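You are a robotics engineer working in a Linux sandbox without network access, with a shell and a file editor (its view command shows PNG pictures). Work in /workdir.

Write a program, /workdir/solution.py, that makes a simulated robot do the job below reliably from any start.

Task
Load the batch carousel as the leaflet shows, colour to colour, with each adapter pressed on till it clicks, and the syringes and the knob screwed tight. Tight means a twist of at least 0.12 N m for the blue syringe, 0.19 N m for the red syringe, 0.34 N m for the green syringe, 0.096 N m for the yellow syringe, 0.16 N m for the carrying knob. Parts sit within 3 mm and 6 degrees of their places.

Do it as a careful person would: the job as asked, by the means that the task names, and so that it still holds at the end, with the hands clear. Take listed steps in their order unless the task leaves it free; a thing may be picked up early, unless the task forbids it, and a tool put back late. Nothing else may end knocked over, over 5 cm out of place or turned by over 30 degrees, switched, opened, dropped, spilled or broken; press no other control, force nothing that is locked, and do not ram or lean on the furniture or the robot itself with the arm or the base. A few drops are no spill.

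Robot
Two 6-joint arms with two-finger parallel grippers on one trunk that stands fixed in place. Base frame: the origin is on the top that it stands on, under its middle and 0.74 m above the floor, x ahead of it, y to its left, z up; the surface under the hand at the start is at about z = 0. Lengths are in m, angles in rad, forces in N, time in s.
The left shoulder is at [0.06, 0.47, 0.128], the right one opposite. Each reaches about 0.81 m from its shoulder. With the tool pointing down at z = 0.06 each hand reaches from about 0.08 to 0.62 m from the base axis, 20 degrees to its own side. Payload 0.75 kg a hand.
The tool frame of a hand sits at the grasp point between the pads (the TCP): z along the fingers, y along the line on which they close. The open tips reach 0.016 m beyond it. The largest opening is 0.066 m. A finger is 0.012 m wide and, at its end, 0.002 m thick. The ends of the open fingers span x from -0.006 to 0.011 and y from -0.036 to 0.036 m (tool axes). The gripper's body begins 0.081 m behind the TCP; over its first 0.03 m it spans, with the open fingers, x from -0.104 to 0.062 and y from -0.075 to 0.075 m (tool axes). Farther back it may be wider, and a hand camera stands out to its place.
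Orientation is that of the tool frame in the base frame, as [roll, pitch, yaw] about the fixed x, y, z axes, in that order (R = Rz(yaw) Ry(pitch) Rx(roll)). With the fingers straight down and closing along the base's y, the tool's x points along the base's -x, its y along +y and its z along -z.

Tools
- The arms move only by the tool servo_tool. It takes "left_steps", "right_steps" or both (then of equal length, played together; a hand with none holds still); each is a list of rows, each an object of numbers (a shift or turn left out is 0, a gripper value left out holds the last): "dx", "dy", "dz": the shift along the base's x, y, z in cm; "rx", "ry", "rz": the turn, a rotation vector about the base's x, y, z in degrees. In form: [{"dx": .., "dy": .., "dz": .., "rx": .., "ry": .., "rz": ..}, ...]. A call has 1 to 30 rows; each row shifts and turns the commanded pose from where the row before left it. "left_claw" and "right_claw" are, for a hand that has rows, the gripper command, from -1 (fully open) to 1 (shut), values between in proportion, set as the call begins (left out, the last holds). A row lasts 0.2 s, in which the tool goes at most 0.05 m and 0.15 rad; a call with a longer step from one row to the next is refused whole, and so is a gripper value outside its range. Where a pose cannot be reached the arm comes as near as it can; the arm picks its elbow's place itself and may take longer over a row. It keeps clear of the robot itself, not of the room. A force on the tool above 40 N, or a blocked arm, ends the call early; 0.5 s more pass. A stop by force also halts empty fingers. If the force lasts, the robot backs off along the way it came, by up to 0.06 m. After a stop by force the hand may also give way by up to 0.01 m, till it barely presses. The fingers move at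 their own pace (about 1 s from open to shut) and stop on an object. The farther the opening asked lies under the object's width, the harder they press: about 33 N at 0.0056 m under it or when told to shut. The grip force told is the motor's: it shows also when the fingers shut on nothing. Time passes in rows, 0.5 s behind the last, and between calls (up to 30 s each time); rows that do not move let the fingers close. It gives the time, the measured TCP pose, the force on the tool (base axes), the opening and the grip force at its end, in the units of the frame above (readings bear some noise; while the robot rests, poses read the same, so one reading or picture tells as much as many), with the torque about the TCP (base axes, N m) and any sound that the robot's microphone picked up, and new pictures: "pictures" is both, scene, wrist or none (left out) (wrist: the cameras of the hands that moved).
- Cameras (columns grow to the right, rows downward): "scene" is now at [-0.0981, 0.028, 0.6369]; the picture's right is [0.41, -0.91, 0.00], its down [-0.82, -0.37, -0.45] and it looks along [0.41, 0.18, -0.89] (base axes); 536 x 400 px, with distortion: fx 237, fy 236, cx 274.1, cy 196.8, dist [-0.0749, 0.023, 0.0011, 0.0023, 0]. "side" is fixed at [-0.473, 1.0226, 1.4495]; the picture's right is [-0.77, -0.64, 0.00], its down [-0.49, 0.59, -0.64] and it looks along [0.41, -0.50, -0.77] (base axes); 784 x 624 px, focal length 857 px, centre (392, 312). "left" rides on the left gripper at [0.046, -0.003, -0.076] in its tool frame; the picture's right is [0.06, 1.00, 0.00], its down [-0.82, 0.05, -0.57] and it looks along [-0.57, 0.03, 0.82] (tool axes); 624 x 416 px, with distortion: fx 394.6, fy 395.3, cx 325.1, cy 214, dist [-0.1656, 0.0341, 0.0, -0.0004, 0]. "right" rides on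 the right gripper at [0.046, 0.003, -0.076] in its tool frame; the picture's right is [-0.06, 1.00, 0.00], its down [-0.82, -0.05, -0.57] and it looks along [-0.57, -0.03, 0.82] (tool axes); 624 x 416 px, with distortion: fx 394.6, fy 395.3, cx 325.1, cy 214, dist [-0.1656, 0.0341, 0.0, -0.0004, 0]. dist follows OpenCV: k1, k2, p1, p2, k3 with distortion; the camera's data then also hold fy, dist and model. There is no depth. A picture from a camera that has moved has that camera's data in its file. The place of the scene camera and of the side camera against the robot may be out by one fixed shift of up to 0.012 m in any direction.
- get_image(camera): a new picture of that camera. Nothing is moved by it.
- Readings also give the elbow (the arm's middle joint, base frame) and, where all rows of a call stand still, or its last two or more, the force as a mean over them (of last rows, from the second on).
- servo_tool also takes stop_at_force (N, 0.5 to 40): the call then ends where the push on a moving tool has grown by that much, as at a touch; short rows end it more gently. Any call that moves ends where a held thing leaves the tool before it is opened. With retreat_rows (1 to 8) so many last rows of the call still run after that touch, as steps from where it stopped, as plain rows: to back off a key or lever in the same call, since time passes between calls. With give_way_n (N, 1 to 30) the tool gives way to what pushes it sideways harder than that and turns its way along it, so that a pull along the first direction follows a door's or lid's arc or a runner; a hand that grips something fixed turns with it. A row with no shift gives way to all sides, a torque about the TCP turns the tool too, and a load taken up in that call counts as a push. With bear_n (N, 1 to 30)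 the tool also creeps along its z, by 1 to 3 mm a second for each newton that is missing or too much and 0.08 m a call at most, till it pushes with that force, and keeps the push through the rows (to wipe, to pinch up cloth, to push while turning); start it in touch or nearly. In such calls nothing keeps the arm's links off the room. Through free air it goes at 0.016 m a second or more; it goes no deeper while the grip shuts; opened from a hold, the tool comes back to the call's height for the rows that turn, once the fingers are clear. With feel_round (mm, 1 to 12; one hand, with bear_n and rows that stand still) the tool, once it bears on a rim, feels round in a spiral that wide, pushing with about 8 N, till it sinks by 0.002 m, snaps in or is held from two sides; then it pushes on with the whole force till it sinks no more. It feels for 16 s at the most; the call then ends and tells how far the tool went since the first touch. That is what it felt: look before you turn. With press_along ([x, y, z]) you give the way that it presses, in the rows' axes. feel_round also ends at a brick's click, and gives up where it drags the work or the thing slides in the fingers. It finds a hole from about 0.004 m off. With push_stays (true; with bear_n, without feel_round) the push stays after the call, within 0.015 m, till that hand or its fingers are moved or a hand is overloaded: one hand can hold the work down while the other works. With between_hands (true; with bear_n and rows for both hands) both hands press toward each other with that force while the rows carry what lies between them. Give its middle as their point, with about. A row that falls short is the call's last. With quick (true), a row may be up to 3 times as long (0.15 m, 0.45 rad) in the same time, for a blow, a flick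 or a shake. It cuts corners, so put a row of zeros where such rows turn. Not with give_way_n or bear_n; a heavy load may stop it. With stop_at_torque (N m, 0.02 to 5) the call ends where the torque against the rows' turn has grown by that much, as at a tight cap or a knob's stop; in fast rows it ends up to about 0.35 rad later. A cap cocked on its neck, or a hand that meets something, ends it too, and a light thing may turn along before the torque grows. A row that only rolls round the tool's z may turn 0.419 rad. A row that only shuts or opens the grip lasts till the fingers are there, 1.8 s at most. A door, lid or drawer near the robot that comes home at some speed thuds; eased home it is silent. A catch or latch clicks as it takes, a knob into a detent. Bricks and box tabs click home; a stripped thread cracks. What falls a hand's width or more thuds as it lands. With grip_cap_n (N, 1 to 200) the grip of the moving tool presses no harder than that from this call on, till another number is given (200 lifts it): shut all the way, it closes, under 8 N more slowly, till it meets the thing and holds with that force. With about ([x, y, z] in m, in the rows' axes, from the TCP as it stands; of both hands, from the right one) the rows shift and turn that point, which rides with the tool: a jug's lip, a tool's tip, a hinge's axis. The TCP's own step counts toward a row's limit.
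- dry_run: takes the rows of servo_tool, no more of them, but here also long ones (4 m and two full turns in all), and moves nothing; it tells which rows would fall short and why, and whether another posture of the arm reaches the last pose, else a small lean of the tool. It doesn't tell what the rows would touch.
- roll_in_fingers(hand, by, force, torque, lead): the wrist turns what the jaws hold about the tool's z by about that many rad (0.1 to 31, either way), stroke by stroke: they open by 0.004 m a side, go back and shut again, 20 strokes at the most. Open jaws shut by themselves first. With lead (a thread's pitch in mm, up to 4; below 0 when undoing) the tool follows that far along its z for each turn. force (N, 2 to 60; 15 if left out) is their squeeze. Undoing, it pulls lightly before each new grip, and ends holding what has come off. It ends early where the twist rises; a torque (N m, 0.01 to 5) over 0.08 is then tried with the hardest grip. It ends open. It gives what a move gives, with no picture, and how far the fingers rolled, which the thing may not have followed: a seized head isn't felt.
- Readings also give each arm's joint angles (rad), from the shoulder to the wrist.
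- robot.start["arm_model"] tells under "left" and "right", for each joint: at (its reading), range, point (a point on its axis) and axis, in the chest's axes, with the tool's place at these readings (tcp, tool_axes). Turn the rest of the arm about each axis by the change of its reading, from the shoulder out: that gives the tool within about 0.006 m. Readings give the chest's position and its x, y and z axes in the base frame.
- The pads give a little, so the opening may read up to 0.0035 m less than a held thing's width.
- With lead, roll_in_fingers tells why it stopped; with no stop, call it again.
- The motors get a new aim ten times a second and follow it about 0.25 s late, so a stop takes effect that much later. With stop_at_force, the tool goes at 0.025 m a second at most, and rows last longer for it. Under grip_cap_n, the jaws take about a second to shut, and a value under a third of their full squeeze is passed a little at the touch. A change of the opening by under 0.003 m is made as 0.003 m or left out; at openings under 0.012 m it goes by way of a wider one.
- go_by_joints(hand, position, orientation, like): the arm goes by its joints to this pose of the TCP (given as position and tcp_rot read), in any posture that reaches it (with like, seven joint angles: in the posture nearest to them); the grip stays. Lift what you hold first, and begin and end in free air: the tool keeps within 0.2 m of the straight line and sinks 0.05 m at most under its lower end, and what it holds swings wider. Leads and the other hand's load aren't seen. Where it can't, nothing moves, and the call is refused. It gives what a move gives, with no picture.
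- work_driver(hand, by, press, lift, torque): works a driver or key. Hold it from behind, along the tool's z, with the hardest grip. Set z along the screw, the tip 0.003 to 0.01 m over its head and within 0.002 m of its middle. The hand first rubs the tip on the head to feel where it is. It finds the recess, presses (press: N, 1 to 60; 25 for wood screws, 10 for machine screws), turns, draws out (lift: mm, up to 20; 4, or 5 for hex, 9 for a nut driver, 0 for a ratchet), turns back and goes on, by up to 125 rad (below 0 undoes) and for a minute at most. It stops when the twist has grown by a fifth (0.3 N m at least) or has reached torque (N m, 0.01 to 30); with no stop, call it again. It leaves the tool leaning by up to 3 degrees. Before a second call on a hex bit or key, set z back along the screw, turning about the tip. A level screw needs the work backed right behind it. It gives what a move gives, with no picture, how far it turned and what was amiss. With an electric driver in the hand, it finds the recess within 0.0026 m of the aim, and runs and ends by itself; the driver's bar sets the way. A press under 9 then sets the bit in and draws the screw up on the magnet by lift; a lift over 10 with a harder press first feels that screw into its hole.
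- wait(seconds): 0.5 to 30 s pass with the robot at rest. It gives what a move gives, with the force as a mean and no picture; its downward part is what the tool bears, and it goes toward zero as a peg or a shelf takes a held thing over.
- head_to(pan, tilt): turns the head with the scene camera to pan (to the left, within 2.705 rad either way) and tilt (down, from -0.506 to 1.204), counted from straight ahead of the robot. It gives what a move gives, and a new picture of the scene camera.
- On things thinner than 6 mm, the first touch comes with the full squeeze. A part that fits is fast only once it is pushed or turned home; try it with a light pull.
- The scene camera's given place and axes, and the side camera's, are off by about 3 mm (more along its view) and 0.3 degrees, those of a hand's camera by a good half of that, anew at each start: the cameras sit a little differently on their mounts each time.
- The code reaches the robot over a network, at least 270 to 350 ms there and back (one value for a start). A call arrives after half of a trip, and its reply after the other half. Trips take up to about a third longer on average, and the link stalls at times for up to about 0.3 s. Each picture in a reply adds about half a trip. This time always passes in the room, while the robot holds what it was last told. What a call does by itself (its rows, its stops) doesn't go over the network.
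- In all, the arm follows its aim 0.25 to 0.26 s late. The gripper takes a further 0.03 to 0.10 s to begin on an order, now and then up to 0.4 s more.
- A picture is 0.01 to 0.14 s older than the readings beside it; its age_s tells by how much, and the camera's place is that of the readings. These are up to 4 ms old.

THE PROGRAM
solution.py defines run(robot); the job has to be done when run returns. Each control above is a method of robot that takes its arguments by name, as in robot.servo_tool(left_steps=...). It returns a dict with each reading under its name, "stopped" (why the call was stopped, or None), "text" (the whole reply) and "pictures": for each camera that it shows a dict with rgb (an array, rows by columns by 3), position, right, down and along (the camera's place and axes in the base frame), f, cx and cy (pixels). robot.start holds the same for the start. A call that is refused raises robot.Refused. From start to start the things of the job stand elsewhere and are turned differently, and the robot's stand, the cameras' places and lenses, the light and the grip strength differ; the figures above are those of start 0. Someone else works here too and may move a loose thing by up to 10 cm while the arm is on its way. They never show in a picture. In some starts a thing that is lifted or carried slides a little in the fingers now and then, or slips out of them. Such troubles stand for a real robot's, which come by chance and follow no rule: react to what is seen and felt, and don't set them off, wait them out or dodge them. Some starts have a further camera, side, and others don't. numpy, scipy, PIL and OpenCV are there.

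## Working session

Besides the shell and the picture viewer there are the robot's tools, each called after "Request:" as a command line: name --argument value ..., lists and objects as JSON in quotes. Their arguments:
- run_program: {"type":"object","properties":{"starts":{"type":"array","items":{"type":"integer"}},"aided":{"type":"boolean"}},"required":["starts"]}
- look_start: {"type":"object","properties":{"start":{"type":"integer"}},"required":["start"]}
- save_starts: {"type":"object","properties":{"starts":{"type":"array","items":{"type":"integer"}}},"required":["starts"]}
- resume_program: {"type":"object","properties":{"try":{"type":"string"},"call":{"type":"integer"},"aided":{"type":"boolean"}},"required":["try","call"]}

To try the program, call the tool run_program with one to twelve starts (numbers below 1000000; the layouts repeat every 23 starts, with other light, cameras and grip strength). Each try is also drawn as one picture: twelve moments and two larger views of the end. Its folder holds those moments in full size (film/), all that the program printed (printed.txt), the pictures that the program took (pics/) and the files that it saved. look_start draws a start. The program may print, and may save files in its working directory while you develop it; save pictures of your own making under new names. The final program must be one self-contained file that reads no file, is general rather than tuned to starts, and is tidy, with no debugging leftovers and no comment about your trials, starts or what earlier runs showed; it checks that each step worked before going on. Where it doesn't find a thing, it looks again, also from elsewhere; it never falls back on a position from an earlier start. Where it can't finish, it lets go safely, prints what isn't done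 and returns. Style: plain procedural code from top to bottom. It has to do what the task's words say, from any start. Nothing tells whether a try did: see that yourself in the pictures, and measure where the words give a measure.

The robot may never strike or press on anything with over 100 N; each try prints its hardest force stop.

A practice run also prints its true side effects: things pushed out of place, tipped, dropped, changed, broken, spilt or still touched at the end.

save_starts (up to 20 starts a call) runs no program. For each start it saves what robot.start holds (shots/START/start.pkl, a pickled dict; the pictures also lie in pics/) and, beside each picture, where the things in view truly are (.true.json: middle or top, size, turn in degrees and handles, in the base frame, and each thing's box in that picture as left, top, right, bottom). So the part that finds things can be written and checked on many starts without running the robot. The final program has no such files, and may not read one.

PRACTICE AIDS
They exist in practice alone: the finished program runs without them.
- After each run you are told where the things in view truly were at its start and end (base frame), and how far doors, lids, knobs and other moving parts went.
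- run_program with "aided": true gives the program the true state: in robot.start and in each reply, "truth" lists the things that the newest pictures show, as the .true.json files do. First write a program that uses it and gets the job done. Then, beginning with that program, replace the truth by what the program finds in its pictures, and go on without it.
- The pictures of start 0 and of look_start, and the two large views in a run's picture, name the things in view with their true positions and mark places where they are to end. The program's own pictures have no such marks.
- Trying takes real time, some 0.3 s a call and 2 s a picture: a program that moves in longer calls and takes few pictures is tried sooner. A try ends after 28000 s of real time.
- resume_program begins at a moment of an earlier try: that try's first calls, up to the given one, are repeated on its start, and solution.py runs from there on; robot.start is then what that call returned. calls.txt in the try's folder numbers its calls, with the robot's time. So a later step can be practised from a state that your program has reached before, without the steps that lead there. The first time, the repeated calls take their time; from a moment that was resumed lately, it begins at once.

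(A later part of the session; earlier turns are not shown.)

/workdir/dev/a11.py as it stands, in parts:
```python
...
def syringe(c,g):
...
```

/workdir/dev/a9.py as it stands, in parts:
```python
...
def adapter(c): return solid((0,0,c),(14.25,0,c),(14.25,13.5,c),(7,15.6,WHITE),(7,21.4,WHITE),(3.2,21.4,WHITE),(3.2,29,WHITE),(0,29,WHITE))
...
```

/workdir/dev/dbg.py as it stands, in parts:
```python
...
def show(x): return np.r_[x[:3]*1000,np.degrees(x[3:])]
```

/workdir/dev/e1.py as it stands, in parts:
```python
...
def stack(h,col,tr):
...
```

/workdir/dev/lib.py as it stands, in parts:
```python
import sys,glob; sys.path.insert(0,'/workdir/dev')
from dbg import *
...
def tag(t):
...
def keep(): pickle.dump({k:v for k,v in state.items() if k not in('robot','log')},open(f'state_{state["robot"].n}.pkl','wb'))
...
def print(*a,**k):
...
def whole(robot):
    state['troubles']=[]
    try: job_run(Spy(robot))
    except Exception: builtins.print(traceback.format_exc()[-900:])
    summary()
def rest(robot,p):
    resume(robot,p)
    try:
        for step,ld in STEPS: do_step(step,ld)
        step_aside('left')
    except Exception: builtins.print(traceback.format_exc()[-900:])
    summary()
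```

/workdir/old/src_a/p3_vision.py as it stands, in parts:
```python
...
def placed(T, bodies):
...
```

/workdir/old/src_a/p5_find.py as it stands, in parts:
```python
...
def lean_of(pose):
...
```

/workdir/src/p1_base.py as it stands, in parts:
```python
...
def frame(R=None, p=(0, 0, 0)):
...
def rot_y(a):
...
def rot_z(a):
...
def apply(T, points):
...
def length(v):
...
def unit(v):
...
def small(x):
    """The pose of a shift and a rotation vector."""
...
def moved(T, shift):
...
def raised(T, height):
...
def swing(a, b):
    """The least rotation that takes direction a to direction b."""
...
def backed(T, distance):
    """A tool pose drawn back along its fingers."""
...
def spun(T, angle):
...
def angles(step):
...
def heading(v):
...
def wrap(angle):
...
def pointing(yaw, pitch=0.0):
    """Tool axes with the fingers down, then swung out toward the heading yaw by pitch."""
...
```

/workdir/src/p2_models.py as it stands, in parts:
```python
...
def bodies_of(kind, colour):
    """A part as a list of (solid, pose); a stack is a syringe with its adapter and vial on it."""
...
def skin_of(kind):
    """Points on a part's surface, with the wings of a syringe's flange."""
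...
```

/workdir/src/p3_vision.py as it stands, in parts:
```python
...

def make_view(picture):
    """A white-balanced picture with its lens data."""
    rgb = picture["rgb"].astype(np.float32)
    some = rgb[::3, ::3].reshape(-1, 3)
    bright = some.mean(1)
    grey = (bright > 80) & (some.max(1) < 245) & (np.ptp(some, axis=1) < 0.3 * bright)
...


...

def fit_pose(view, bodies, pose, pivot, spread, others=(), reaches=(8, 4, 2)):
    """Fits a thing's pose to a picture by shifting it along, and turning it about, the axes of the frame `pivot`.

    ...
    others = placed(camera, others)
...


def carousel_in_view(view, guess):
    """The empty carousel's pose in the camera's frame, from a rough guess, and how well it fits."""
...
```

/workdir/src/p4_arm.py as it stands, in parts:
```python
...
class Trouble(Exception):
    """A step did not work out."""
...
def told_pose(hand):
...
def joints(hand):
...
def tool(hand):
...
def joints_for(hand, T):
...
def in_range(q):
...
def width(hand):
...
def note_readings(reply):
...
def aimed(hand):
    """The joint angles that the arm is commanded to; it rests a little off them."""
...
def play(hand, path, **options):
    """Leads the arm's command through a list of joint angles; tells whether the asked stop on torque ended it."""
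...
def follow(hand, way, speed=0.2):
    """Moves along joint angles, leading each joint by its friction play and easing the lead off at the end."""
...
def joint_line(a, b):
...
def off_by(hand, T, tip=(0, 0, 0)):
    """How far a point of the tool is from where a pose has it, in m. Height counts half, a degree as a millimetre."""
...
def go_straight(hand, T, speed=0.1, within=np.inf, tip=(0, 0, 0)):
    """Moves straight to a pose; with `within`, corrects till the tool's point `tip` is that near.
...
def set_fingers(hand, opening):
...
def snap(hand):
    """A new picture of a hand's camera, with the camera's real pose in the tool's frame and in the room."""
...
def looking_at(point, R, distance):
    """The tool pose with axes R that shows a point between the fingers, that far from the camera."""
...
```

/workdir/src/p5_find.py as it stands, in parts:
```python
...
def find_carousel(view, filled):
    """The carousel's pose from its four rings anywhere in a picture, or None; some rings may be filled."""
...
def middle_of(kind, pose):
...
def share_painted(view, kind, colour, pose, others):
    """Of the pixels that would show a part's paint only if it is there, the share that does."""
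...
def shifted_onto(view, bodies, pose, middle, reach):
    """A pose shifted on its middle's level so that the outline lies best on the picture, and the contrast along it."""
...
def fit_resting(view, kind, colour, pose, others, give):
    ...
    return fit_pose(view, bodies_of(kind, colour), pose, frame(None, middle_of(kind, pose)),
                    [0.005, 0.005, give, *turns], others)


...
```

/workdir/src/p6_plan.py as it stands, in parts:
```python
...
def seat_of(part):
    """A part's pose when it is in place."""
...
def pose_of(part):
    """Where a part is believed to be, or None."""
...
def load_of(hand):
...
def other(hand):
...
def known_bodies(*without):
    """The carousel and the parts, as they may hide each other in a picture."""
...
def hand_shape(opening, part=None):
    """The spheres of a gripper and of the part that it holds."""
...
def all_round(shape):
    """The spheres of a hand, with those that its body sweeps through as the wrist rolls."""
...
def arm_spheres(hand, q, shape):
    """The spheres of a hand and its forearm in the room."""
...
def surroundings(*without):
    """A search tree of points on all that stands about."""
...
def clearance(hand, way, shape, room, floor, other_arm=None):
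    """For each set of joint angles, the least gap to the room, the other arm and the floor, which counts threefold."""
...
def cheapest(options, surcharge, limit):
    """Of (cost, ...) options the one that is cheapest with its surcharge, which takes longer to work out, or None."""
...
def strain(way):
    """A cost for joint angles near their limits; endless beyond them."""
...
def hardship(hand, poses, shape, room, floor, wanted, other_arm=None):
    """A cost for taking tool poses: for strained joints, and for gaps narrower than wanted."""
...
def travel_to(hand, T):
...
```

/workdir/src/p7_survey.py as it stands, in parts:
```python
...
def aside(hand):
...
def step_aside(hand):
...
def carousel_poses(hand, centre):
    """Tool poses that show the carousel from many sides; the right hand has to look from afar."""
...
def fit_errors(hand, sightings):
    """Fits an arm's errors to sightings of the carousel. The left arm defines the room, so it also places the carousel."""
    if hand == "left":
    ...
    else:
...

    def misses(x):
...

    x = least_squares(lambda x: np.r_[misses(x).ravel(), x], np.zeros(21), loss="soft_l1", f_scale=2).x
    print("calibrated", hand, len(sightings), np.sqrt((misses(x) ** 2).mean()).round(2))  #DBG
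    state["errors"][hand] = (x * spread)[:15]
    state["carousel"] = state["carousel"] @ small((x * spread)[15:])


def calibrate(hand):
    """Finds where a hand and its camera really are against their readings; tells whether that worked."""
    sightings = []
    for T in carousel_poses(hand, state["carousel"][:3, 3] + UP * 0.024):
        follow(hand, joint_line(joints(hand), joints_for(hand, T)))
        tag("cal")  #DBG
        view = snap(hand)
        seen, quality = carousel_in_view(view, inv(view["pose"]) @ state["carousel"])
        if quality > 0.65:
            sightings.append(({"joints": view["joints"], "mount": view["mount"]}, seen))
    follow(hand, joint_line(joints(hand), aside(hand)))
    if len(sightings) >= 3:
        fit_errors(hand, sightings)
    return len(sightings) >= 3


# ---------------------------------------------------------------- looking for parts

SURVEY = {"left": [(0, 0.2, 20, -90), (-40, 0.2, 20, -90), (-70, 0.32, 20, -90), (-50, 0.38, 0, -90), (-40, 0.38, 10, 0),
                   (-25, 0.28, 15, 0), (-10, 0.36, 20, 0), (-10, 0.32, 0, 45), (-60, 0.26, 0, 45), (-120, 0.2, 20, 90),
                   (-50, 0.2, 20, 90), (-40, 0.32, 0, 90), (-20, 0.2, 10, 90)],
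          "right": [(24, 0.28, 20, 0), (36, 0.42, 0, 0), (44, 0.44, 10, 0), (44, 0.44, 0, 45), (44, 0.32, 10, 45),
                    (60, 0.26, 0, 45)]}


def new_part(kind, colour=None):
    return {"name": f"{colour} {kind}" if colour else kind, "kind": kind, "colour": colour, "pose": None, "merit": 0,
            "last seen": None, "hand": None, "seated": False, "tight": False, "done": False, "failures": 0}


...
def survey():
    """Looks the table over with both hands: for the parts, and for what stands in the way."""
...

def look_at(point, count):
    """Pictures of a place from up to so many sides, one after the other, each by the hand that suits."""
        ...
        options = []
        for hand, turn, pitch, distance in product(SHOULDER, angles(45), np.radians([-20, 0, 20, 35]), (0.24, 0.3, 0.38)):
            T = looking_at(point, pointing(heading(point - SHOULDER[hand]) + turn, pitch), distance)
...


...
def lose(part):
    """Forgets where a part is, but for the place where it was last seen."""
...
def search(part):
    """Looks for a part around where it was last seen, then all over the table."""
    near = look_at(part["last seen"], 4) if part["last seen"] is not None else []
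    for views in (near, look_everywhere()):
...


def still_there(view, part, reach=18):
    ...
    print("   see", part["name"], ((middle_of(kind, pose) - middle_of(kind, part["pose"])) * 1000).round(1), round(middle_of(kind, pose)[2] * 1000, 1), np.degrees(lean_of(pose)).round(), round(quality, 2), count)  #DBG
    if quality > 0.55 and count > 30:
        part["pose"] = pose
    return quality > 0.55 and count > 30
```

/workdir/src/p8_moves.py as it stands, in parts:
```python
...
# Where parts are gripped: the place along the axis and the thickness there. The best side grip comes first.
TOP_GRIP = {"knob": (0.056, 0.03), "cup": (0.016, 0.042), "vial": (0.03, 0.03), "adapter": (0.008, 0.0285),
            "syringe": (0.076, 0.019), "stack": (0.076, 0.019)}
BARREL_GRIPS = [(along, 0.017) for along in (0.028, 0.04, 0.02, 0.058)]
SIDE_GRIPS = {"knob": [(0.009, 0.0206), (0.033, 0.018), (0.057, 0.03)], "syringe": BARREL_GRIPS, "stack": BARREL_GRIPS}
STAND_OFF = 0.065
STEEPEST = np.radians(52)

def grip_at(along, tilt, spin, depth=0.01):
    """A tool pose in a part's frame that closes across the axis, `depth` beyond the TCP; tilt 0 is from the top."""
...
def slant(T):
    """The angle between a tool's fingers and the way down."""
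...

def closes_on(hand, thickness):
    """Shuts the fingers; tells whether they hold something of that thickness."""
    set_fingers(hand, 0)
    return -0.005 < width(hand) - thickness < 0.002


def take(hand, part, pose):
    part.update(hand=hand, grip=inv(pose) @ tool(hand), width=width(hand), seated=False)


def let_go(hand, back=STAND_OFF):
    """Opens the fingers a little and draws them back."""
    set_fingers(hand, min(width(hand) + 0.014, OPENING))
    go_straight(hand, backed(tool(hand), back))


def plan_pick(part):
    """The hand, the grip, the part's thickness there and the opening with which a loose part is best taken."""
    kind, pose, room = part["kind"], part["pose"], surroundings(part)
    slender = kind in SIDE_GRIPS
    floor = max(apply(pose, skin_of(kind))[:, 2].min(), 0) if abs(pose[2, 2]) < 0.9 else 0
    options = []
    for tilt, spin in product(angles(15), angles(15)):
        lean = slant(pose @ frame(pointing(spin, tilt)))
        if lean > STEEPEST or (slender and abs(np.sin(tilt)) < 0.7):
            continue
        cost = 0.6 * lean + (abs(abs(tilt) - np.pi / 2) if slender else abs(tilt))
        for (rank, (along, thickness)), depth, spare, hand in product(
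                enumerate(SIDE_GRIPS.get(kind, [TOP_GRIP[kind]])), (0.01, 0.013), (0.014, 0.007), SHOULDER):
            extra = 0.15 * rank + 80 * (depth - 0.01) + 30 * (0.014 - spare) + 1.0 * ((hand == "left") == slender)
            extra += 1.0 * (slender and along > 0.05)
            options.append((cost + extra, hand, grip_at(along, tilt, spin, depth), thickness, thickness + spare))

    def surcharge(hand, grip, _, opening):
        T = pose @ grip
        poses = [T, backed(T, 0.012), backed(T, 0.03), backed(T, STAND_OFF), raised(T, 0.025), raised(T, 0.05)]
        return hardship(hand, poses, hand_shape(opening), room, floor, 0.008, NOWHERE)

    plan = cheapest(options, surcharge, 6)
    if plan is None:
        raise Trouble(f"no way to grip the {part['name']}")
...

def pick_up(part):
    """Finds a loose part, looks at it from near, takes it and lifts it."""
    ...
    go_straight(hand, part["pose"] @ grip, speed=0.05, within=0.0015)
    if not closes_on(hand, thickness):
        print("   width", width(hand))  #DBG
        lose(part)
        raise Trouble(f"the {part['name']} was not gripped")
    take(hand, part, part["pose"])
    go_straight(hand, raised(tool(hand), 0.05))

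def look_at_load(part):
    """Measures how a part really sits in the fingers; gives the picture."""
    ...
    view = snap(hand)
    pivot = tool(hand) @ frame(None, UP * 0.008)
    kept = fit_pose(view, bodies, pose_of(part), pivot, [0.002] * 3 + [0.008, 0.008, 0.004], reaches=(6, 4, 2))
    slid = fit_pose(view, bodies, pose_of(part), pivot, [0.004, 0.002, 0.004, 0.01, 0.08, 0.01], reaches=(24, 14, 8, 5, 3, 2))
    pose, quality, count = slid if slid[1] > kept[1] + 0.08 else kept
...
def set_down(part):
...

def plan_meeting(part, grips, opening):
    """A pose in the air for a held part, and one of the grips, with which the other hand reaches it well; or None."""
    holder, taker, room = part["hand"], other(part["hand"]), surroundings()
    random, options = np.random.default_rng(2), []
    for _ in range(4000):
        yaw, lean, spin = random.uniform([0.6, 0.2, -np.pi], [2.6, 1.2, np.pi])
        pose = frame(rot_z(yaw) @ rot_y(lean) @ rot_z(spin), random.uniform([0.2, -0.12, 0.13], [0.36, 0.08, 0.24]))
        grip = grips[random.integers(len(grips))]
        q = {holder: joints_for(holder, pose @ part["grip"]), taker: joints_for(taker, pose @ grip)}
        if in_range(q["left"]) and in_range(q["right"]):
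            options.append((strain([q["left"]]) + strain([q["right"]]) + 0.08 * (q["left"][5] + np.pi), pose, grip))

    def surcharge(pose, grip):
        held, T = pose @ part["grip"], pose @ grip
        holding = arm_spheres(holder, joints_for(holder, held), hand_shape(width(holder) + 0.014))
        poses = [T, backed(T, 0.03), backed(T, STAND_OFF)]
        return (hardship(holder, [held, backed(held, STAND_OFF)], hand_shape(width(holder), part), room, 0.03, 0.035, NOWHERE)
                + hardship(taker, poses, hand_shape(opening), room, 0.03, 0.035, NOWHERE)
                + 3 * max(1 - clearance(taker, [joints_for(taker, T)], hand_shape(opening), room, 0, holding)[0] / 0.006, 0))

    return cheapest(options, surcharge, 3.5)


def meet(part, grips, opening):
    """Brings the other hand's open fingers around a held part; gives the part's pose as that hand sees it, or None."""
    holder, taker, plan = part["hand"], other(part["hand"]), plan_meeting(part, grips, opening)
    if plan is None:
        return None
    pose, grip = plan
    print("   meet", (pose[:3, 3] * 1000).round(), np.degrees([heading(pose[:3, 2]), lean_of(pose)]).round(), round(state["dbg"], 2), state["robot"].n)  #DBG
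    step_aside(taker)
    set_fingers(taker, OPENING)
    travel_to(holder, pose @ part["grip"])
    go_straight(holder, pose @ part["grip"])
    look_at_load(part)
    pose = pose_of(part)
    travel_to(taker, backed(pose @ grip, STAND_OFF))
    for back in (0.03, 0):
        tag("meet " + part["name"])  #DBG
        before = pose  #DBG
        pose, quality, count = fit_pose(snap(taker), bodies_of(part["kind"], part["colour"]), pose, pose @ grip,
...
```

```bash
cd /workdir; cat > dev/ed.py <<'E'
def sub(f,a,b,n=1):
    s=open('/workdir/src/'+f).read(); assert s.count(a)>=1,(f,a); assert n==0 or s.count(a)==n,(f,a,s.count(a)); open('/workdir/src/'+f,'w').write(s.replace(a,b))
def block(f,start,end,new):
    s=open('/workdir/src/'+f).read(); i=s.index(start); j=s.index(end,i+1) if end else len(s); open('/workdir/src/'+f,'w').write(s[:i]+new+s[j:])
E
python3 - <<'E'
import sys; sys.path.insert(0,'/workdir/dev')
from ed import *
# ---- survey
block('p7_survey.py','''    x = least_squares(''','''# ---------------------------------------------------------------- looking for parts''','''    x = least_squares(lambda x: np.r_[misses(x).ravel(), x], np.zeros(21), loss="soft_l1", f_scale=2).x
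    scatter = np.sqrt((misses(x) ** 2).mean())
    print("calibrated", hand, len(sightings), scatter.round(2), np.abs(x).max().round(1))  #DBG
    state["errors"][hand] = (x * spread)[:15]
    state["carousel"] = state["carousel"] @ small((x * spread)[15:])
    return scatter


def calibrate(hand):
    """Finds where a hand and its camera really are against their readings; tells whether that worked."""
    state["errors"][hand], sightings = np.zeros(15), []
    for T in carousel_poses(hand, state["carousel"][:3, 3] + UP * 0.024):
        follow(hand, joint_line(joints(hand), joints_for(hand, T)))
        tag("cal")  #DBG
        view = snap(hand)
        seen, quality = carousel_in_view(view, inv(view["pose"]) @ state["carousel"])
        if quality > 0.65:
            sightings.append(({"joints": view["joints"], "mount": view["mount"]}, seen))
    follow(hand, joint_line(joints(hand), aside(hand)))
    return len(sightings) >= (5 if hand == "left" else 3) and fit_errors(hand, sightings) < 2.5


def carousel_from_head():
    """Rough poses of the carousel, as the head's camera shows it when it is turned several ways."""
    filled = [part["colour"] for part in state["parts"] if part["seated"]]
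    for pan, tilt in ((0.4, 1.1), (0.1, 1.0), (0.8, 1.0), (0.4, 0.8)):
        tag("scene")  #DBG
        pose = find_carousel(make_view(ask("head_to", pan=pan, tilt=tilt)["pictures"]["scene"]), filled)
        if pose is not None:
            yield pose


''')
sub('p7_survey.py','''    """Fits an arm's errors to sightings of the carousel. The left arm defines the room, so it also places the carousel."""''',
'''    """Fits an arm's errors to sightings of the carousel and gives the scatter that is left.

    The left arm defines the room, so it also places the carousel."""''')
sub('p7_survey.py','''"last seen": None, "hand": None, "seated": False, "tight": False, "done": False, "failures": 0}''',
 '''"last seen": None, "hand": None, "foot": np.zeros(3), "seated": False, "fast": False, "done": False,
            "failures": 0}''')
sub('p7_survey.py','''def look_at(point, count):''','''def look_at(point, count, hands):''')
sub('p7_survey.py','''product(SHOULDER, angles(45), np.radians([-20, 0, 20, 35])''','''product(hands, angles(45), np.radians([-20, 0, 20, 35])''')
sub('p7_survey.py','''look_at(part["last seen"], 4)''','''look_at(part["last seen"], 4, SHOULDER)''')
sub('p7_survey.py','''    if quality > 0.55 and count > 30:
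        part["pose"] = pose
    return quality > 0.55 and count > 30''','''    found = quality > 0.5 and count > 30
    if found:
        part["pose"] = pose
    return found''')

# ---- moves
block('p8_moves.py','def closes_on(','def pick_up','''def closes_on(hand, thickness):
    """Shuts the fingers; tells whether they hold something of that thickness."""
    set_fingers(hand, 0)
    return -0.005 < width(hand) - thickness < 0.002


def turn_wrist(angle, pace=0.14, **options):
    """Rolls the left hand to an angle of its last joint, so many rad a row; tells whether a stop on torque ended it."""
    start = aimed("left")
    path = np.linspace(start, np.r_[start[:5], angle], int(abs(angle - start[5]) / pace) + 2)
    return play("left", path[1:], **options)


def flange_width(turn):
    """The opening that is read on a syringe's flange, turned so far from its flats."""
    across, along = np.abs(np.cos(turn)), np.abs(np.sin(turn))
    return np.maximum(0.019 * across + 0.012 * along, 0.008 * across + 0.03 * along) - 0.003


def closes_on_flats():
    """Shuts the left fingers on a syringe's flange, turning by feel till they lie on its flats."""
    start, felt, turn = joints("left")[5], [], 0.0
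    for _ in range(5):
        if closes_on("left", FLANGE - 0.002) or width("left") < 0.01:
            break
        print("   flange", np.degrees(turn).round(), width("left"))  #DBG
        felt.append((turn, width("left")))
        turn = min((a for a in angles(4) / 2 if abs(start + a) < JOINT_HIGH[5]),
                   key=lambda a: sum((flange_width(tried - a) - read) ** 2 for tried, read in felt))
        set_fingers("left", WIDE)
        turn_wrist(start + turn)
    return 0.012 < width("left") < FLANGE


def take(hand, part, pose):
    part.update(hand=hand, grip=inv(pose) @ tool(hand), width=width(hand), seated=False)


def grasp(hand, part, pose, thickness):
    """Shuts the fingers on a part that is at a pose, and notes how they hold it."""
    if not (closes_on_flats() if thickness == FLANGE else closes_on(hand, thickness)):
        print("   width", width(hand))  #DBG
        raise Trouble(f"the {hand} hand did not get hold of the {part['name']}")
    if thickness == FLANGE:
        pose = spun(pose, heading(pose[:3, :3].T @ tool(hand)[:3, 1]))
    take(hand, part, pose)


def let_go(hand, back=STAND_OFF):
    """Opens the fingers a little and draws them back."""
    set_fingers(hand, min(width(hand) + 0.014, OPENING))
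    go_straight(hand, backed(tool(hand), back))


def grip_options(kind, pose):
    """The ways to take a loose part, as (cost, hand, grip, thickness, opening).

    Slender parts are best taken from the side by the right hand, to be passed on; all else from the top by the left."""
    slender, options = kind in SIDE_GRIPS, []
    for tilt, spin in product(angles(15), angles(15)):
        lean = slant(pose @ frame(pointing(spin, tilt)))
        if slender and tilt == 0 and lean < 0.3:
            options.append((0, "left", grip_at(TOP_GRIP[kind][0], 0, spin), TOP_GRIP[kind][1], WIDE))
        if lean > STEEPEST or (slender and abs(np.sin(tilt)) < 0.7):
            continue
        cost = 0.6 * lean + (abs(abs(tilt) - np.pi / 2) if slender else abs(tilt))
        for (rank, (along, thickness)), depth, spare, hand in product(
                enumerate(SIDE_GRIPS.get(kind, [TOP_GRIP[kind]])), (0.01, 0.013), (0.014, 0.007), SHOULDER):
            extra = 0.15 * rank + 80 * (depth - 0.01) + 30 * (0.014 - spare) + 1.0 * ((hand == "left") == slender)
            extra += 1.0 * (slender and along > 0.05)
            options.append((cost + extra, hand, grip_at(along, tilt, spin, depth), thickness, thickness + spare))
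    return options


def plan_pick(part):
    """The hand, the grip, the part's thickness there and the opening with which a loose part is best taken."""
    pose, room = part["pose"], surroundings(part)
    floor = max(apply(pose, skin_of(part["kind"]))[:, 2].min(), 0)

    def surcharge(hand, grip, thickness, opening):
        T = pose @ grip
        poses = [T, backed(T, 0.012), backed(T, 0.03), backed(T, STAND_OFF), raised(T, 0.03), raised(T, STAND_OFF)]
        shape = all_round(hand_shape(opening)) if thickness == FLANGE else hand_shape(opening)
        return hardship(hand, poses, shape, room, floor, 0.008, NOWHERE)

    plan = cheapest(grip_options(part["kind"], pose), surcharge, 6)
    if plan is None:
        raise Trouble(f"no way to grip the {part['name']}")
    return plan


''')
sub('p8_moves.py','''TOP_GRIP = {"knob": (0.056, 0.03), "cup": (0.016, 0.042), "vial": (0.03, 0.03), "adapter": (0.008, 0.0285),
            "syringe": (0.076, 0.019), "stack": (0.076, 0.019)}''','''FLANGE = 0.019
TOP_GRIP = {"knob": (0.056, 0.03), "cup": (0.016, 0.042), "vial": (0.03, 0.03), "adapter": (0.008, 0.0285),
            "syringe": (0.076, FLANGE), "stack": (0.076, FLANGE)}''')
sub('p8_moves.py','''STAND_OFF = 0.065
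''','''STAND_OFF, WIDE = 0.065, 0.042
''')
sub('p8_moves.py','''    if not closes_on(hand, thickness):
        print("   width", width(hand))  #DBG
        lose(part)
        raise Trouble(f"the {part['name']} was not gripped")
    take(hand, part, part["pose"])
    go_straight(hand, raised(tool(hand), 0.05))''','''    grasp(hand, part, part["pose"], thickness)
    go_straight(hand, raised(tool(hand), STAND_OFF))''')
sub('p8_moves.py','''    pivot = tool(hand) @ frame(None, UP * 0.008)
    kept = fit_pose(view, bodies, pose_of(part), pivot, [0.002] * 3 + [0.008, 0.008, 0.004], reaches=(6, 4, 2))
    slid = fit_pose(view, bodies, pose_of(part), pivot, [0.004, 0.002, 0.004, 0.01, 0.08, 0.01], reaches=(24, 14, 8, 5, 3, 2))''',
'''    pivot, others = tool(hand) @ frame(None, UP * 0.008), known_bodies(part)
    kept = fit_pose(view, bodies, pose_of(part), pivot, [0.002] * 3 + [0.008, 0.008, 0.004], others, NEAR)
    slid = fit_pose(view, bodies, pose_of(part), pivot, [0.004, 0.002, 0.004, 0.01, 0.08, 0.01], others, FAR)''')
sub('p3_vision.py','''def fit_pose(view, bodies, pose, pivot, spread, others=(), reaches=(8, 4, 2)):''','''def fit_pose(view, bodies, pose, pivot, spread, others, reaches):''')
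sub('p3_vision.py','''def make_view(picture):''','''# How many pixels away an outline is sought in each round of a fit.
NEAR, FAR = (8, 4, 2), (24, 14, 8, 5, 3, 2)


def make_view(picture):''')
sub('p5_find.py','''[0.005, 0.005, give, *turns], others)''','''[0.005, 0.005, give, *turns], others, NEAR)''')
block('p8_moves.py','def plan_meeting',None,'''def plan_meeting(part, grips, opening):
    """A pose in the air for a held part, and one of the grips, with which the other hand reaches it well; or None."""
    holder, taker, room = part["hand"], other(part["hand"]), surroundings()
    random, options = np.random.default_rng(part["failures"]), []
    for _ in range(4000):
        yaw, lean, spin = random.uniform([0.6, 0.2, -np.pi], [2.6, 1.2, np.pi])
        pose = frame(rot_z(yaw) @ rot_y(lean) @ rot_z(spin), random.uniform([0.2, -0.12, 0.13], [0.36, 0.08, 0.24]))
        grip = grips[random.integers(len(grips))]
        q = {holder: joints_for(holder, pose @ part["grip"]), taker: joints_for(taker, pose @ grip)}
        if in_range(q["left"]) and in_range(q["right"]):
            options.append((strain([q["left"]]) + strain([q["right"]]) + 0.08 * (q["left"][5] + np.pi), pose, grip))
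    shapes = {holder: hand_shape(width(holder), part), taker: hand_shape(opening)}
    shapes["left"] = all_round(shapes["left"])

    def surcharge(pose, grip):
        held, T = pose @ part["grip"], pose @ grip
        holding = arm_spheres(holder, joints_for(holder, held), hand_shape(width(holder) + 0.014))
        gap = clearance(taker, [joints_for(taker, T)], hand_shape(opening), room, 0, holding)[0]
        return (hardship(holder, [held, backed(held, STAND_OFF)], shapes[holder], room, 0.03, 0.035, NOWHERE)
                + hardship(taker, [T, backed(T, 0.03), backed(T, STAND_OFF)], shapes[taker], room, 0.03, 0.035, NOWHERE)
                + 3 * max(1 - gap / 0.006, 0))

    return cheapest(options, surcharge, 3.5)


def hold_out(part, grips, opening):
    """Holds a part out in the air, with the other hand standing off one of the grips; gives that grip, or None."""
    holder, taker, plan = part["hand"], other(part["hand"]), plan_meeting(part, grips, opening)
    if plan is None:
        return None
    pose, grip = plan
    print("   meet", (pose[:3, 3] * 1000).round(), np.degrees([heading(pose[:3, 2]), lean_of(pose)]).round(), round(state["dbg"], 2), state["robot"].n)  #DBG
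    step_aside(taker)
    set_fingers(taker, OPENING)
    travel_to(holder, pose @ part["grip"])
    go_straight(holder, pose @ part["grip"])
    look_at_load(part)
    travel_to(taker, backed(pose_of(part) @ grip, STAND_OFF))
    return grip


def meet(part, grips, opening):
    """Brings the other hand's open fingers around a held part; gives the part's pose as that hand sees it, or None."""
    holder, taker, grip = part["hand"], other(part["hand"]), hold_out(part, grips, opening)
    if grip is None:
        return None
    pose = pose_of(part)
    for back in (0.03, 0):
        tag("meet " + part["name"])  #DBG
        before = pose  #DBG
        pose, quality, count = fit_pose(snap(taker), bodies_of(part["kind"], part["colour"]), pose, pose @ grip,
                                        [0.005] * 3 + [0.02] * 3, [], FAR)
        print("   air", show(six(inv(before @ grip) @ pose @ grip)).round(1), round(quality, 2), count)  #DBG
        if quality < 0.35 or count < 30:
            raise Trouble(f"the {taker} hand does not see the {part['name']} in the {holder} hand")
        if not back:
            set_fingers(taker, opening)
        go_straight(taker, backed(pose @ grip, back), speed=0.06, within=0.001 if not back else 0.002)
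    return pose


def hand_over(part):
    """Passes a slender part to the other hand: the left takes it from the top, the right from the side."""
    giver, taker, kind = part["hand"], other(part["hand"]), part["kind"]
    along, thickness = TOP_GRIP[kind] if taker == "left" else SIDE_GRIPS[kind][0]
    tilts = [0] if taker == "left" else [-np.pi / 2, np.pi / 2]
    spins = [-np.pi / 2, np.pi / 2] if thickness == FLANGE else angles(15)
    pose = meet(part, [grip_at(along, tilt, spin) for tilt in tilts for spin in spins], WIDE)
    if pose is None:
        return False
    grasp(taker, part, pose, thickness)
    let_go(giver)
    step_aside(giver)
    return True


def measure_foot(stack):
    """A vial may hang askew in its adapter: the right camera tells where its foot is while the left wrist rolls."""
    foot, bodies = UP * (SEAT["vial"] - SEAT["stack"]), bodies_of("stack", stack["colour"])
    lookouts = [backed(looking_at(foot + UP * 0.015, pointing(spin, 1.25), 0.2), -STAND_OFF) for spin in angles(15)]
    if hold_out(stack, lookouts, OPENING) is None:
        raise Trouble(f"no room to look at the {stack['colour']} vial")
    start, equations = aimed("left")[5], list(np.eye(3, 4) / 30)
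    for turn in np.linspace(0, -np.sign(start) * np.pi, 4):
        turn_wrist(start + turn)
        tag("foot " + stack["name"])  #DBG
        view, pose = snap("right"), pose_of(stack)
        seen, quality, count = fit_pose(view, bodies[2:], pose, pose, [0.003] * 3 + [0.08, 0.08, 0],
                                        placed(pose, bodies[:2]), FAR)
        across = unit(np.cross(pose[:3, 2], pose[:3, 3] - view["pose"][:3, 3]))
        print("   foot", show(six(inv(pose) @ seen)).round(1), round(across @ (apply(seen, foot) - apply(pose, foot)) * 1000, 1), round(quality, 2), count)  #DBG
        if quality > 0.55 and count > 30:
            equations.append([*(across @ pose[:3, :2]), 1, across @ (apply(seen, foot) - apply(pose, foot))])
    equations = np.array(equations)
    stack["foot"] = foot + np.linalg.lstsq(equations[:, :3], equations[:, 3], rcond=None)[0] * [1, 1, 0]
    print("   foot at", (stack["foot"] * 1000).round(1))  #DBG
''')
E
cat > src/p9_job.py <<'E'
# ---------------------------------------------------------------- putting parts in place

HOST = {"vial": "cup", "adapter": "vial", "syringe": "adapter", "stack": "cup"}
WRIST_END = 2.9


def same_colour(part, *kinds):
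    return [mate for mate in state["parts"] if mate["colour"] == part["colour"] and mate["kind"] in kinds]


def bodies_at(part, pose):
    return placed(pose, bodies_of(part["kind"], part["colour"]))


def height_over_seat(part):
    return (inv(seat_of(part)) @ pose_of(part))[2, 3]


def seating_pose(part, wrist):
    """The tool pose that has a held part in place, with the last joint at about that angle."""
    T = seat_of(part) @ part["grip"]
    for _ in range(3):
        turn = rot_z(wrap(joints_for("left", T)[5] - wrist))
        T = seat_of(part) @ frame(turn) @ inv(seat_of(part)) @ T
    return T


def held_straight(part):
    """Whether a part lies along the tool's z, so that rolling the wrist turns it on the spot."""
    pose = inv(part["grip"])
    return slant(pose) < 0.07 and length(apply(pose, [[0, 0, 0], UP * TOP_GRIP[part["kind"]][0]])[:, :2]).max() < 0.004


def plan_seat(part):
    """The angle of the last joint with which the left hand best puts its load in place, or None."""
    kind, room = part["kind"], surroundings()
    if kind in SIDE_GRIPS and not held_straight(part):
        return None
    if kind in ("knob", "syringe"):
        return -WRIST_END
    if slant(inv(part["grip"])) > np.radians(35):
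        return None
    shape = hand_shape(width("left") + 0.014)

    def surcharge(wrist):
        T = seating_pose(part, wrist)
        poses = [T, raised(T, ENTRY[kind] + 0.03), backed(T, STAND_OFF)]
        outward = unit(seat_of(part)[:2, 3] - state["carousel"][:2, 3])
        return hardship("left", poses, shape, room, 0, 0.012, NOWHERE) + 0.1 * (1 - T[:2, 0] @ outward)

    plan = cheapest([(0, wrist) for wrist in np.arange(-2.6, 2.7, 0.2)], surcharge, 1.5)
    return plan and plan[0]


def fetch(part):
    """Gets a part into the left hand so that it can be put in place."""
    for _ in range(7):
        if not part["hand"]:
            pick_up(part)
        look_at_load(part)
        if part["hand"] == "left" and plan_seat(part) is not None:
            return
        from_top = slant(inv(part["grip"])) < 0.6
        if not (part["kind"] in SIDE_GRIPS and from_top == (part["hand"] == "left") and hand_over(part)):
            set_down(part)
    raise Trouble(f"the {part['name']} could not be gripped as needed")


def follow_carousel(view):
    """Fits the carousel and what is on it anew to a picture; tells whether it was found about where it stood."""
    carousel, spread = state["carousel"], [0.003, 0.003, 0, 0, 0, 0.05]
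    bodies = CAROUSEL + [body for part in state["parts"] if part["seated"]
                         for body in bodies_at(part, inv(carousel) @ seat_of(part))]
    held = [body for part in state["parts"] if part["hand"] for body in bodies_at(part, pose_of(part))]
    fits = [fit_pose(view, bodies, carousel, carousel, spread, held, FAR[1:])]
    if fits[0][1] < 0.7:
        shifted = shifted_onto(view, bodies, carousel, carousel[:3, 3] + UP * 0.024, 60)[0]
        fits.append(fit_pose(view, bodies, shifted, shifted, spread, held, FAR))
    pose, quality, count = max(fits, key=lambda fit: fit[1])
    print("   carousel", show(six(inv(carousel) @ pose))[[0, 1, 5]].round(1), [round(fit[1], 2) for fit in fits], count)  #DBG
    if quality > 0.5 and count > 150:
        state["carousel"] = pose
    return quality > 0.5


def expect_carousel(view):
    """Follows the carousel in a picture; where it is gone, notes that it has to be looked for."""
    state["carousel lost"] = not follow_carousel(view)
    if state["carousel lost"]:
        raise Trouble("the carousel is not where it stood")


def mouth(view, part):
    """The middle of what takes a part. That has some play in its own place, so it is measured in a picture."""
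    seat = seat_of(part)
    for host in same_colour(part, HOST.get(part["kind"])):
        pose, quality, count = fit_pose(view, bodies_of(host["kind"], host["colour"]), seat_of(host), seat,
                                        [0.0005, 0.0005, 0.001, 0, 0, 0], known_bodies(host), NEAR)
        print("   host", show(six(inv(seat_of(host)) @ pose))[:3].round(1), round(quality, 2), count)  #DBG
        if quality > 0.6 and count > 30:
            return seat[:3, 3] + pose[:3, 3] - seat_of(host)[:3, 3]
    return seat[:3, 3]


def lower_into_place(part, height):
    """Carries a part over its place, feels that it enters, and lowers it to be at that height over its seat."""
    wrist, entry = plan_seat(part), ENTRY[part["kind"]]
    if wrist is None:
        raise Trouble(f"the {part['name']} cannot be put in place as it is held")
    step_aside("right")
    travel_to("left", raised(seating_pose(part, wrist), entry + 0.03))
    view = look_at_load(part)
    expect_carousel(view)
    if plan_seat(part) is None:
        raise Trouble(f"the {part['name']} has slid in the fingers")
    T, foot = seating_pose(part, wrist), apply(inv(part["grip"]), part["foot"])
    over = moved(T, (mouth(view, part) - apply(T, foot)) * [1, 1, 0])
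    go_straight("left", raised(over, entry + 0.005), within=0.0008, tip=foot)
    go_straight("left", raised(tool("left"), entry - 0.006 - height_over_seat(part)), speed=0.03)
    print("   entered", ((apply(inv(seat_of(part)) @ tool("left"), foot) - part["foot"] * UP) * 1000).round(1), state["reading"]["left_contact_force"], state["heard"])  #DBG
    if height_over_seat(part) > entry - 0.002:
        raise Trouble(f"the {part['name']} stands on the rim")
    go_straight("left", raised(T, height), speed=0.03)
    print("   lowered", (inv(seat_of(part)) @ pose_of(part))[:3, 3].round(4) * 1000, state["reading"]["left_contact_force"], state["heard"], state["robot"].n)  #DBG


def line_up(part):
    """Brings a part that bears on its place upright over it, at the height that it has."""
    for _ in range(3):
        T = raised(seating_pose(part, joints("left")[5]), height_over_seat(part))
        print("   line", show(six(inv(seat_of(part)) @ pose_of(part)))[:3].round(1), np.degrees(lean_of(pose_of(part))).round(1), state["reading"]["left_contact_force"])  #DBG
        if off_by("left", T) < 0.0016:
            break
        go_straight("left", T, speed=0.03)


def sits_right(view, part):
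    """Whether a picture shows a part in its place; where it shows the part askew, that pose is noted."""
    follow_carousel(view)
    kind, colour, seat, others = part["kind"], part["colour"], seat_of(part), known_bodies(part)
    near = fit_pose(view, bodies_of(kind, colour), seat, seat, [0.002] * 3 + [0.02, 0.02, 0], others, NEAR)
    askew = fit_pose(view, bodies_of(kind, colour), seat, seat, [0.005] * 3 + [0.12, 0.12, 0], others, FAR)
    pose, quality, count = askew if askew[1] > near[1] + 0.1 and askew[2] > 30 else near
    miss = six(inv(seat) @ pose)
    print("   seated", part["name"], show(miss).round(1), round(near[1], 2), round(askew[1], 2), count, round(share_painted(view, kind, colour, pose, others), 2))  #DBG
    if quality < 0.6 or (count < 30 and share_painted(view, kind, colour, pose, others) < 0.7):
        return False
    part["pose"] = pose
    return length(miss[:2]) < 0.0035 and abs(miss[2]) < 0.0045 and lean_of(pose) < 0.075


def confirm(part):
    """Looks at a part on the carousel from several sides; unless it is seen in its place, it counts as loose again."""
    if not any(sits_right(view, part) for view in look_at(middle_of(part["kind"], seat_of(part)), 3, ["left"])):
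        part.update(seated=part["kind"] == "knob", done=False)
        raise Trouble(f"the {part['name']} does not sit right")


def leave_in_place(part):
    """Lines a part up in its place, lets go and looks whether it sits right."""
    look_at_load(part)
    if height_over_seat(part) > 0.0035:
        raise Trouble(f"the {part['name']} did not go home")
    line_up(part)
    part.update(hand=None, seated=True, pose=seat_of(part))
    let_go("left")
    set_fingers("left", OPENING)
    tag("seated " + part["name"])  #DBG
    if not sits_right(snap("left"), part):
        confirm(part)


# ---------------------------------------------------------------- screwing

TIGHT = {"blue": 0.12, "red": 0.19, "green": 0.34, "yellow": 0.096, None: 0.16}
WRIST_FRICTION = 0.055


def twist():
    """The torque with which the left wrist's motor screws, as a mean of some readings."""
    torques = [ask("wait", seconds=0.5)["left_ft_torque"] for _ in range(2)]
    return -np.mean(torques, axis=0) @ told_pose("left")[:3, 2]


def knob_grip(knob):
    """The tool pose that is centred on the knob on its stud, with the wrist wound back."""
    T = raised(seat_of(knob), 0.003) @ grip_at(TOP_GRIP["knob"][0], 0, 0)
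    return spun(T, -WRIST_END - joints_for("left", T)[5])


def new_stroke_on_knob(knob):
    """Lets go of the knob, winds the wrist back and grips again. Off centre, the hand would drag the carousel."""
    set_fingers("left", WIDE + 0.008)
    turn_wrist(-WRIST_END)
    tag("stroke")  #DBG
    expect_carousel(snap("left"))
    go_straight("left", knob_grip(knob), speed=0.05, within=0.0008)
    if not closes_on("left", TOP_GRIP["knob"][1]):
        lose(knob)
        raise Trouble("the knob is not on its stud")
    go_straight("left", raised(tool("left"), -0.0025), speed=0.03)
    print("   stroke", state["reading"]["left_contact_force"], width("left"))  #DBG


def new_stroke_on_syringe(stack):
    """While the right hand holds the adapter, the left lets go, winds back by half a turn and grips again."""
    pose = pose_of(stack)
    take("right", stack, pose)
    set_fingers("left", WIDE)
    turn_wrist(joints("left")[5] - np.pi)
    grasp("left", stack, pose, FLANGE)


def screw_tight(part, new_stroke):
    """Screws a part on till it bottoms, and then in small steps till the twist is well over what is asked."""
    for _ in range(10):
        if turn_wrist(WRIST_END, 0.07, stop_at_torque=0.08):
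            break
        new_stroke(part)
    else:
        raise Trouble(f"the {part['name']} does not get tight")
    print("   bottomed", _, np.degrees(joints("left")[5]).round(), state["robot"].n)  #DBG
    if joints("left")[5] > WRIST_END - 0.8:
        new_stroke(part)
    needed, twists = TIGHT[part["colour"]] + WRIST_FRICTION, [0.0]
    while twists[-1] < 1.2 * needed + 0.065 and len(twists) < 28:
        turn_wrist(aimed("left")[5] + 0.028, 0.015)
        twists.append(twist())
    print("   twists", np.round(twists, 2).tolist(), width("left"), width("right"), state["heard"], state["robot"].n)  #DBG
    if max(twists) < needed + 0.04:
        raise Trouble(f"the {part['name']} slips before it is tight")
    part["fast"] = True


def start_thread(part):
    """Screws a syringe nearly home on its adapter and lifts it; the adapter and the vial have to come along."""
    lower_into_place(part, 0.0)
    line_up(part)
    turn_wrist(WRIST_END, 0.1)
    print("   threaded", (inv(seat_of(part)) @ pose_of(part))[:3, 3].round(4) * 1000, state["reading"]["left_contact_force"], state["robot"].n)  #DBG
    below = same_colour(part, "vial", "adapter")
    state["parts"] = [kept for kept in state["parts"] if not any(kept is joined for joined in below)]
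    part["kind"] = "stack"
    T = seating_pose(part, joints("left")[5])
    go_straight("left", raised(T, 0.004), speed=0.03, within=0.0015)
    go_straight("left", raised(T, ENTRY["stack"] + 0.025), speed=0.04)
    tag("lifted " + part["name"])  #DBG
    view, bodies = snap("left"), bodies_of("stack", part["colour"])
    along, behind = (fit_pose(view, bodies[1:], pose, pose, [0.001] * 3 + [0.01] * 3,
                              placed(pose_of(part), bodies[:1]) + known_bodies(part), NEAR)[1]
                     for pose in (pose_of(part), seat_of(part)))
    print("   lifted", round(along, 2), round(behind, 2))  #DBG
    if behind > along:
        part["kind"] = "syringe"
        state["parts"] += below
        raise Trouble(f"the {part['name']}'s thread did not catch")


def tighten_in_the_air(stack):
    """A vial would turn in its cup, so the right hand holds the adapter while the left tightens the syringe."""
    skirt, depth = SEAT["adapter"] - SEAT["syringe"] + 0.007, (0.007, 0.008, 0.005, -0.003)[stack["failures"] % 4]
    grips = [grip_at(skirt, np.pi / 2, spin, depth) for spin in angles(15)]
    if meet(stack, grips, 0.05) is None or not closes_on("right", TOP_GRIP["adapter"][1]):
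        raise Trouble(f"the right hand did not get hold of the {stack['colour']} adapter")
    screw_tight(stack, new_stroke_on_syringe)
    let_go("right")


# ---------------------------------------------------------------- the job

MOST_FAILURES = 8


def load_knob(knob):
    if knob["seated"]:
        set_fingers("left", OPENING)
        travel_to("left", raised(knob_grip(knob), STAND_OFF))
    else:
        fetch(knob)
        lower_into_place(knob, 0.004)
        knob.update(hand=None, seated=True)
    new_stroke_on_knob(knob)
    screw_tight(knob, new_stroke_on_knob)
    let_go("left")
    confirm(knob)


def load_cup_or_vial(part):
    fetch(part)
    lower_into_place(part, -0.002)
    leave_in_place(part)


def load_adapter(adapter):
    fetch(adapter)
    state["heard"] = ""
    lower_into_place(adapter, -0.001)
    for _ in range(5):
        if state["heard"] or adapter["fast"]:
            break
        line_up(adapter)
        go_straight("left", raised(tool("left"), -0.003), speed=0.03)
        print("   press", round(height_over_seat(adapter) * 1000, 1), state["reading"]["left_contact_force"], state["heard"])  #DBG
    if not (state["heard"] or adapter["fast"]):
        raise Trouble(f"the {adapter['name']} did not click")
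    adapter["fast"] = True
    leave_in_place(adapter)


def load_syringe(part):
    fetch(part)
    if part["kind"] == "syringe":
        start_thread(part)
    if not part["fast"]:
        tighten_in_the_air(part)
        fetch(part)
    measure_foot(part)
    lower_into_place(part, -0.003)
    leave_in_place(part)


STEPS = {"knob": load_knob, "cup": load_cup_or_vial, "vial": load_cup_or_vial, "adapter": load_adapter,
         "syringe": load_syringe}


def get_clear(hand):
    """Brings a hand out of close quarters: an empty one lets go and backs off, a loaded one rises."""
    part = load_of(hand)
    if clearance(hand, [joints(hand)], hand_shape(width(hand), part), surroundings(), 0.01)[0] > 0.02:
        return
    if part:
        go_straight(hand, raised(tool(hand), 0.04), speed=0.05)
    else:
        let_go(hand, 0.05)


def find_carousel_again():
    for hand in SHOULDER:
        step_aside(hand)
    state["carousel"] = next(carousel_from_head(), state["carousel"])
    state["carousel lost"] = False


def attempt(action, *arguments):
    """Does something that may not work out; tells whether it did."""
    try:
        action(*arguments)
    except Trouble as trouble:
        print(trouble)
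        state["troubles"].append(f'{state["robot"].n} {trouble}')  #DBG
        return False
    return True


def recover():
    """After a failed step: notes what has been dropped, and brings both hands into free air."""
    ask("wait", seconds=1.0)
    for part in state["parts"]:
        if part["hand"] and width(part["hand"]) < part["width"] - 0.006:
            lose(part)
    for hand in sorted(SHOULDER, key=lambda hand: load_of(hand) is not None):
        attempt(get_clear, hand)
    if state["carousel lost"]:
        attempt(find_carousel_again)


def do_step(step):
    """Loads all parts of one step of the leaflet, the far places first; one that fails gets more tries."""
    earlier = list(STEPS)[:list(STEPS).index(step)]
    queue = [part for part in state["parts"] if part["name"].endswith(step) and not part["done"]
             and part["failures"] < MOST_FAILURES and all(mate["done"] for mate in same_colour(part, *earlier))]
    queue.sort(key=lambda part: -length(seat_of(part)[:3, 3] - SHOULDER["left"]))
    while queue:
        part = queue.pop(0)
        print(part["name"], state["robot"].n, round(state["reading"]["time"]))  #DBG
        keep()  #DBG
        part["done"] = attempt(STEPS[step], part)
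        if part["done"]:
            continue
        recover()
        part["failures"] += 1
        if part["failures"] < MOST_FAILURES:
            queue.insert(0 if part["hand"] or part["kind"] == "stack" else len(queue), part)
        elif part["hand"]:
            set_down(part)


def look_over():
    """Checks that the knob and the stacks still sit right; one that does not is no longer done."""
    doubtful = [part for part in state["parts"] if part["done"] and part["kind"] in ("knob", "stack")]
    for view in look_at(state["carousel"][:3, 3] + UP * 0.1, 2, ["left"]):
        doubtful = [part for part in doubtful if not sits_right(view, part)]
    for part in doubtful:
        attempt(confirm, part)


def get_ready():
    """Calibrates both hands on the carousel and finds the parts."""
    for hand in ("right", "left"):
        T = told_pose(hand)
        state["aim"][hand] = frame(swing(T[:3, 2], -UP) @ T[:3, :3], T[:3, 3])
        follow(hand, joint_line(joints(hand), aside(hand)))
    for pose in carousel_from_head():
        state["carousel"] = pose
        if calibrate("left") and calibrate("right"):
            break
    else:
        raise Trouble("the carousel is nowhere to be seen")
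    survey()
    print("missing", [p["name"] for p in state["parts"] if p["pose"] is None], "sockets", len(state["sockets"]))  #DBG


def load_carousel():
    for _ in range(3):
        for step in STEPS:
            do_step(step)
        look_over()
        if all(part["done"] or part["failures"] >= MOST_FAILURES for part in state["parts"]):
            break


def put_away(hand):
    """Sets down what a hand still holds, and takes the open hand aside."""
    if load_of(hand):
        set_down(load_of(hand))
    step_aside(hand)
    set_fingers(hand, OPENING)


def run(robot):
    state.update({"robot": robot, "heard": "", "aim": {}, "mounts": {hand: [] for hand in SHOULDER},
                  "errors": {hand: np.zeros(15) for hand in SHOULDER}, "carousel": frame(), "carousel lost": False,
                  "sockets": [], "upright": np.zeros((0, 3)),
                  "parts": [new_part("knob")] + [new_part(kind, colour) for kind in list(STEPS)[1:] for colour in COLOURS]})
    note_readings(robot.start)
    if attempt(get_ready) and not attempt(load_carousel):
        recover()
    for hand in SHOULDER:
        attempt(put_away, hand)
    left_over = [part["name"] for part in state["parts"] if not part["done"]]
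    print("Not done: " + ", ".join(left_over) if left_over else "The carousel is loaded.")
E
python3 - <<'E'
s=open('/workdir/dev/lib.py').read()
s=s.replace('''        for step,ld in STEPS: do_step(step,ld)
        step_aside('left')''','''        load_carousel()
        for h in SHOULDER: attempt(put_away,h)''')
s=s.replace("builtins.print(traceback.format_exc()[-900:])","builtins.print(traceback.format_exc()[-900:])")
open('/workdir/dev/lib.py','w').write(s)
E
cat > solution.py <<'E'
import sys; sys.path.insert(0,'/workdir/dev')
from lib import *
def run(robot): whole(robot)
E
python3 -c "
import sys; sys.path.insert(0,'/workdir/dev')
from lib import *
print(all_round(hand_shape(.04)).shape, hand_shape(.04).shape)"; python3 -m pyflakes --version
```

```text
(117, 4) (69, 4)
python3.13: No module named pyflakes
```

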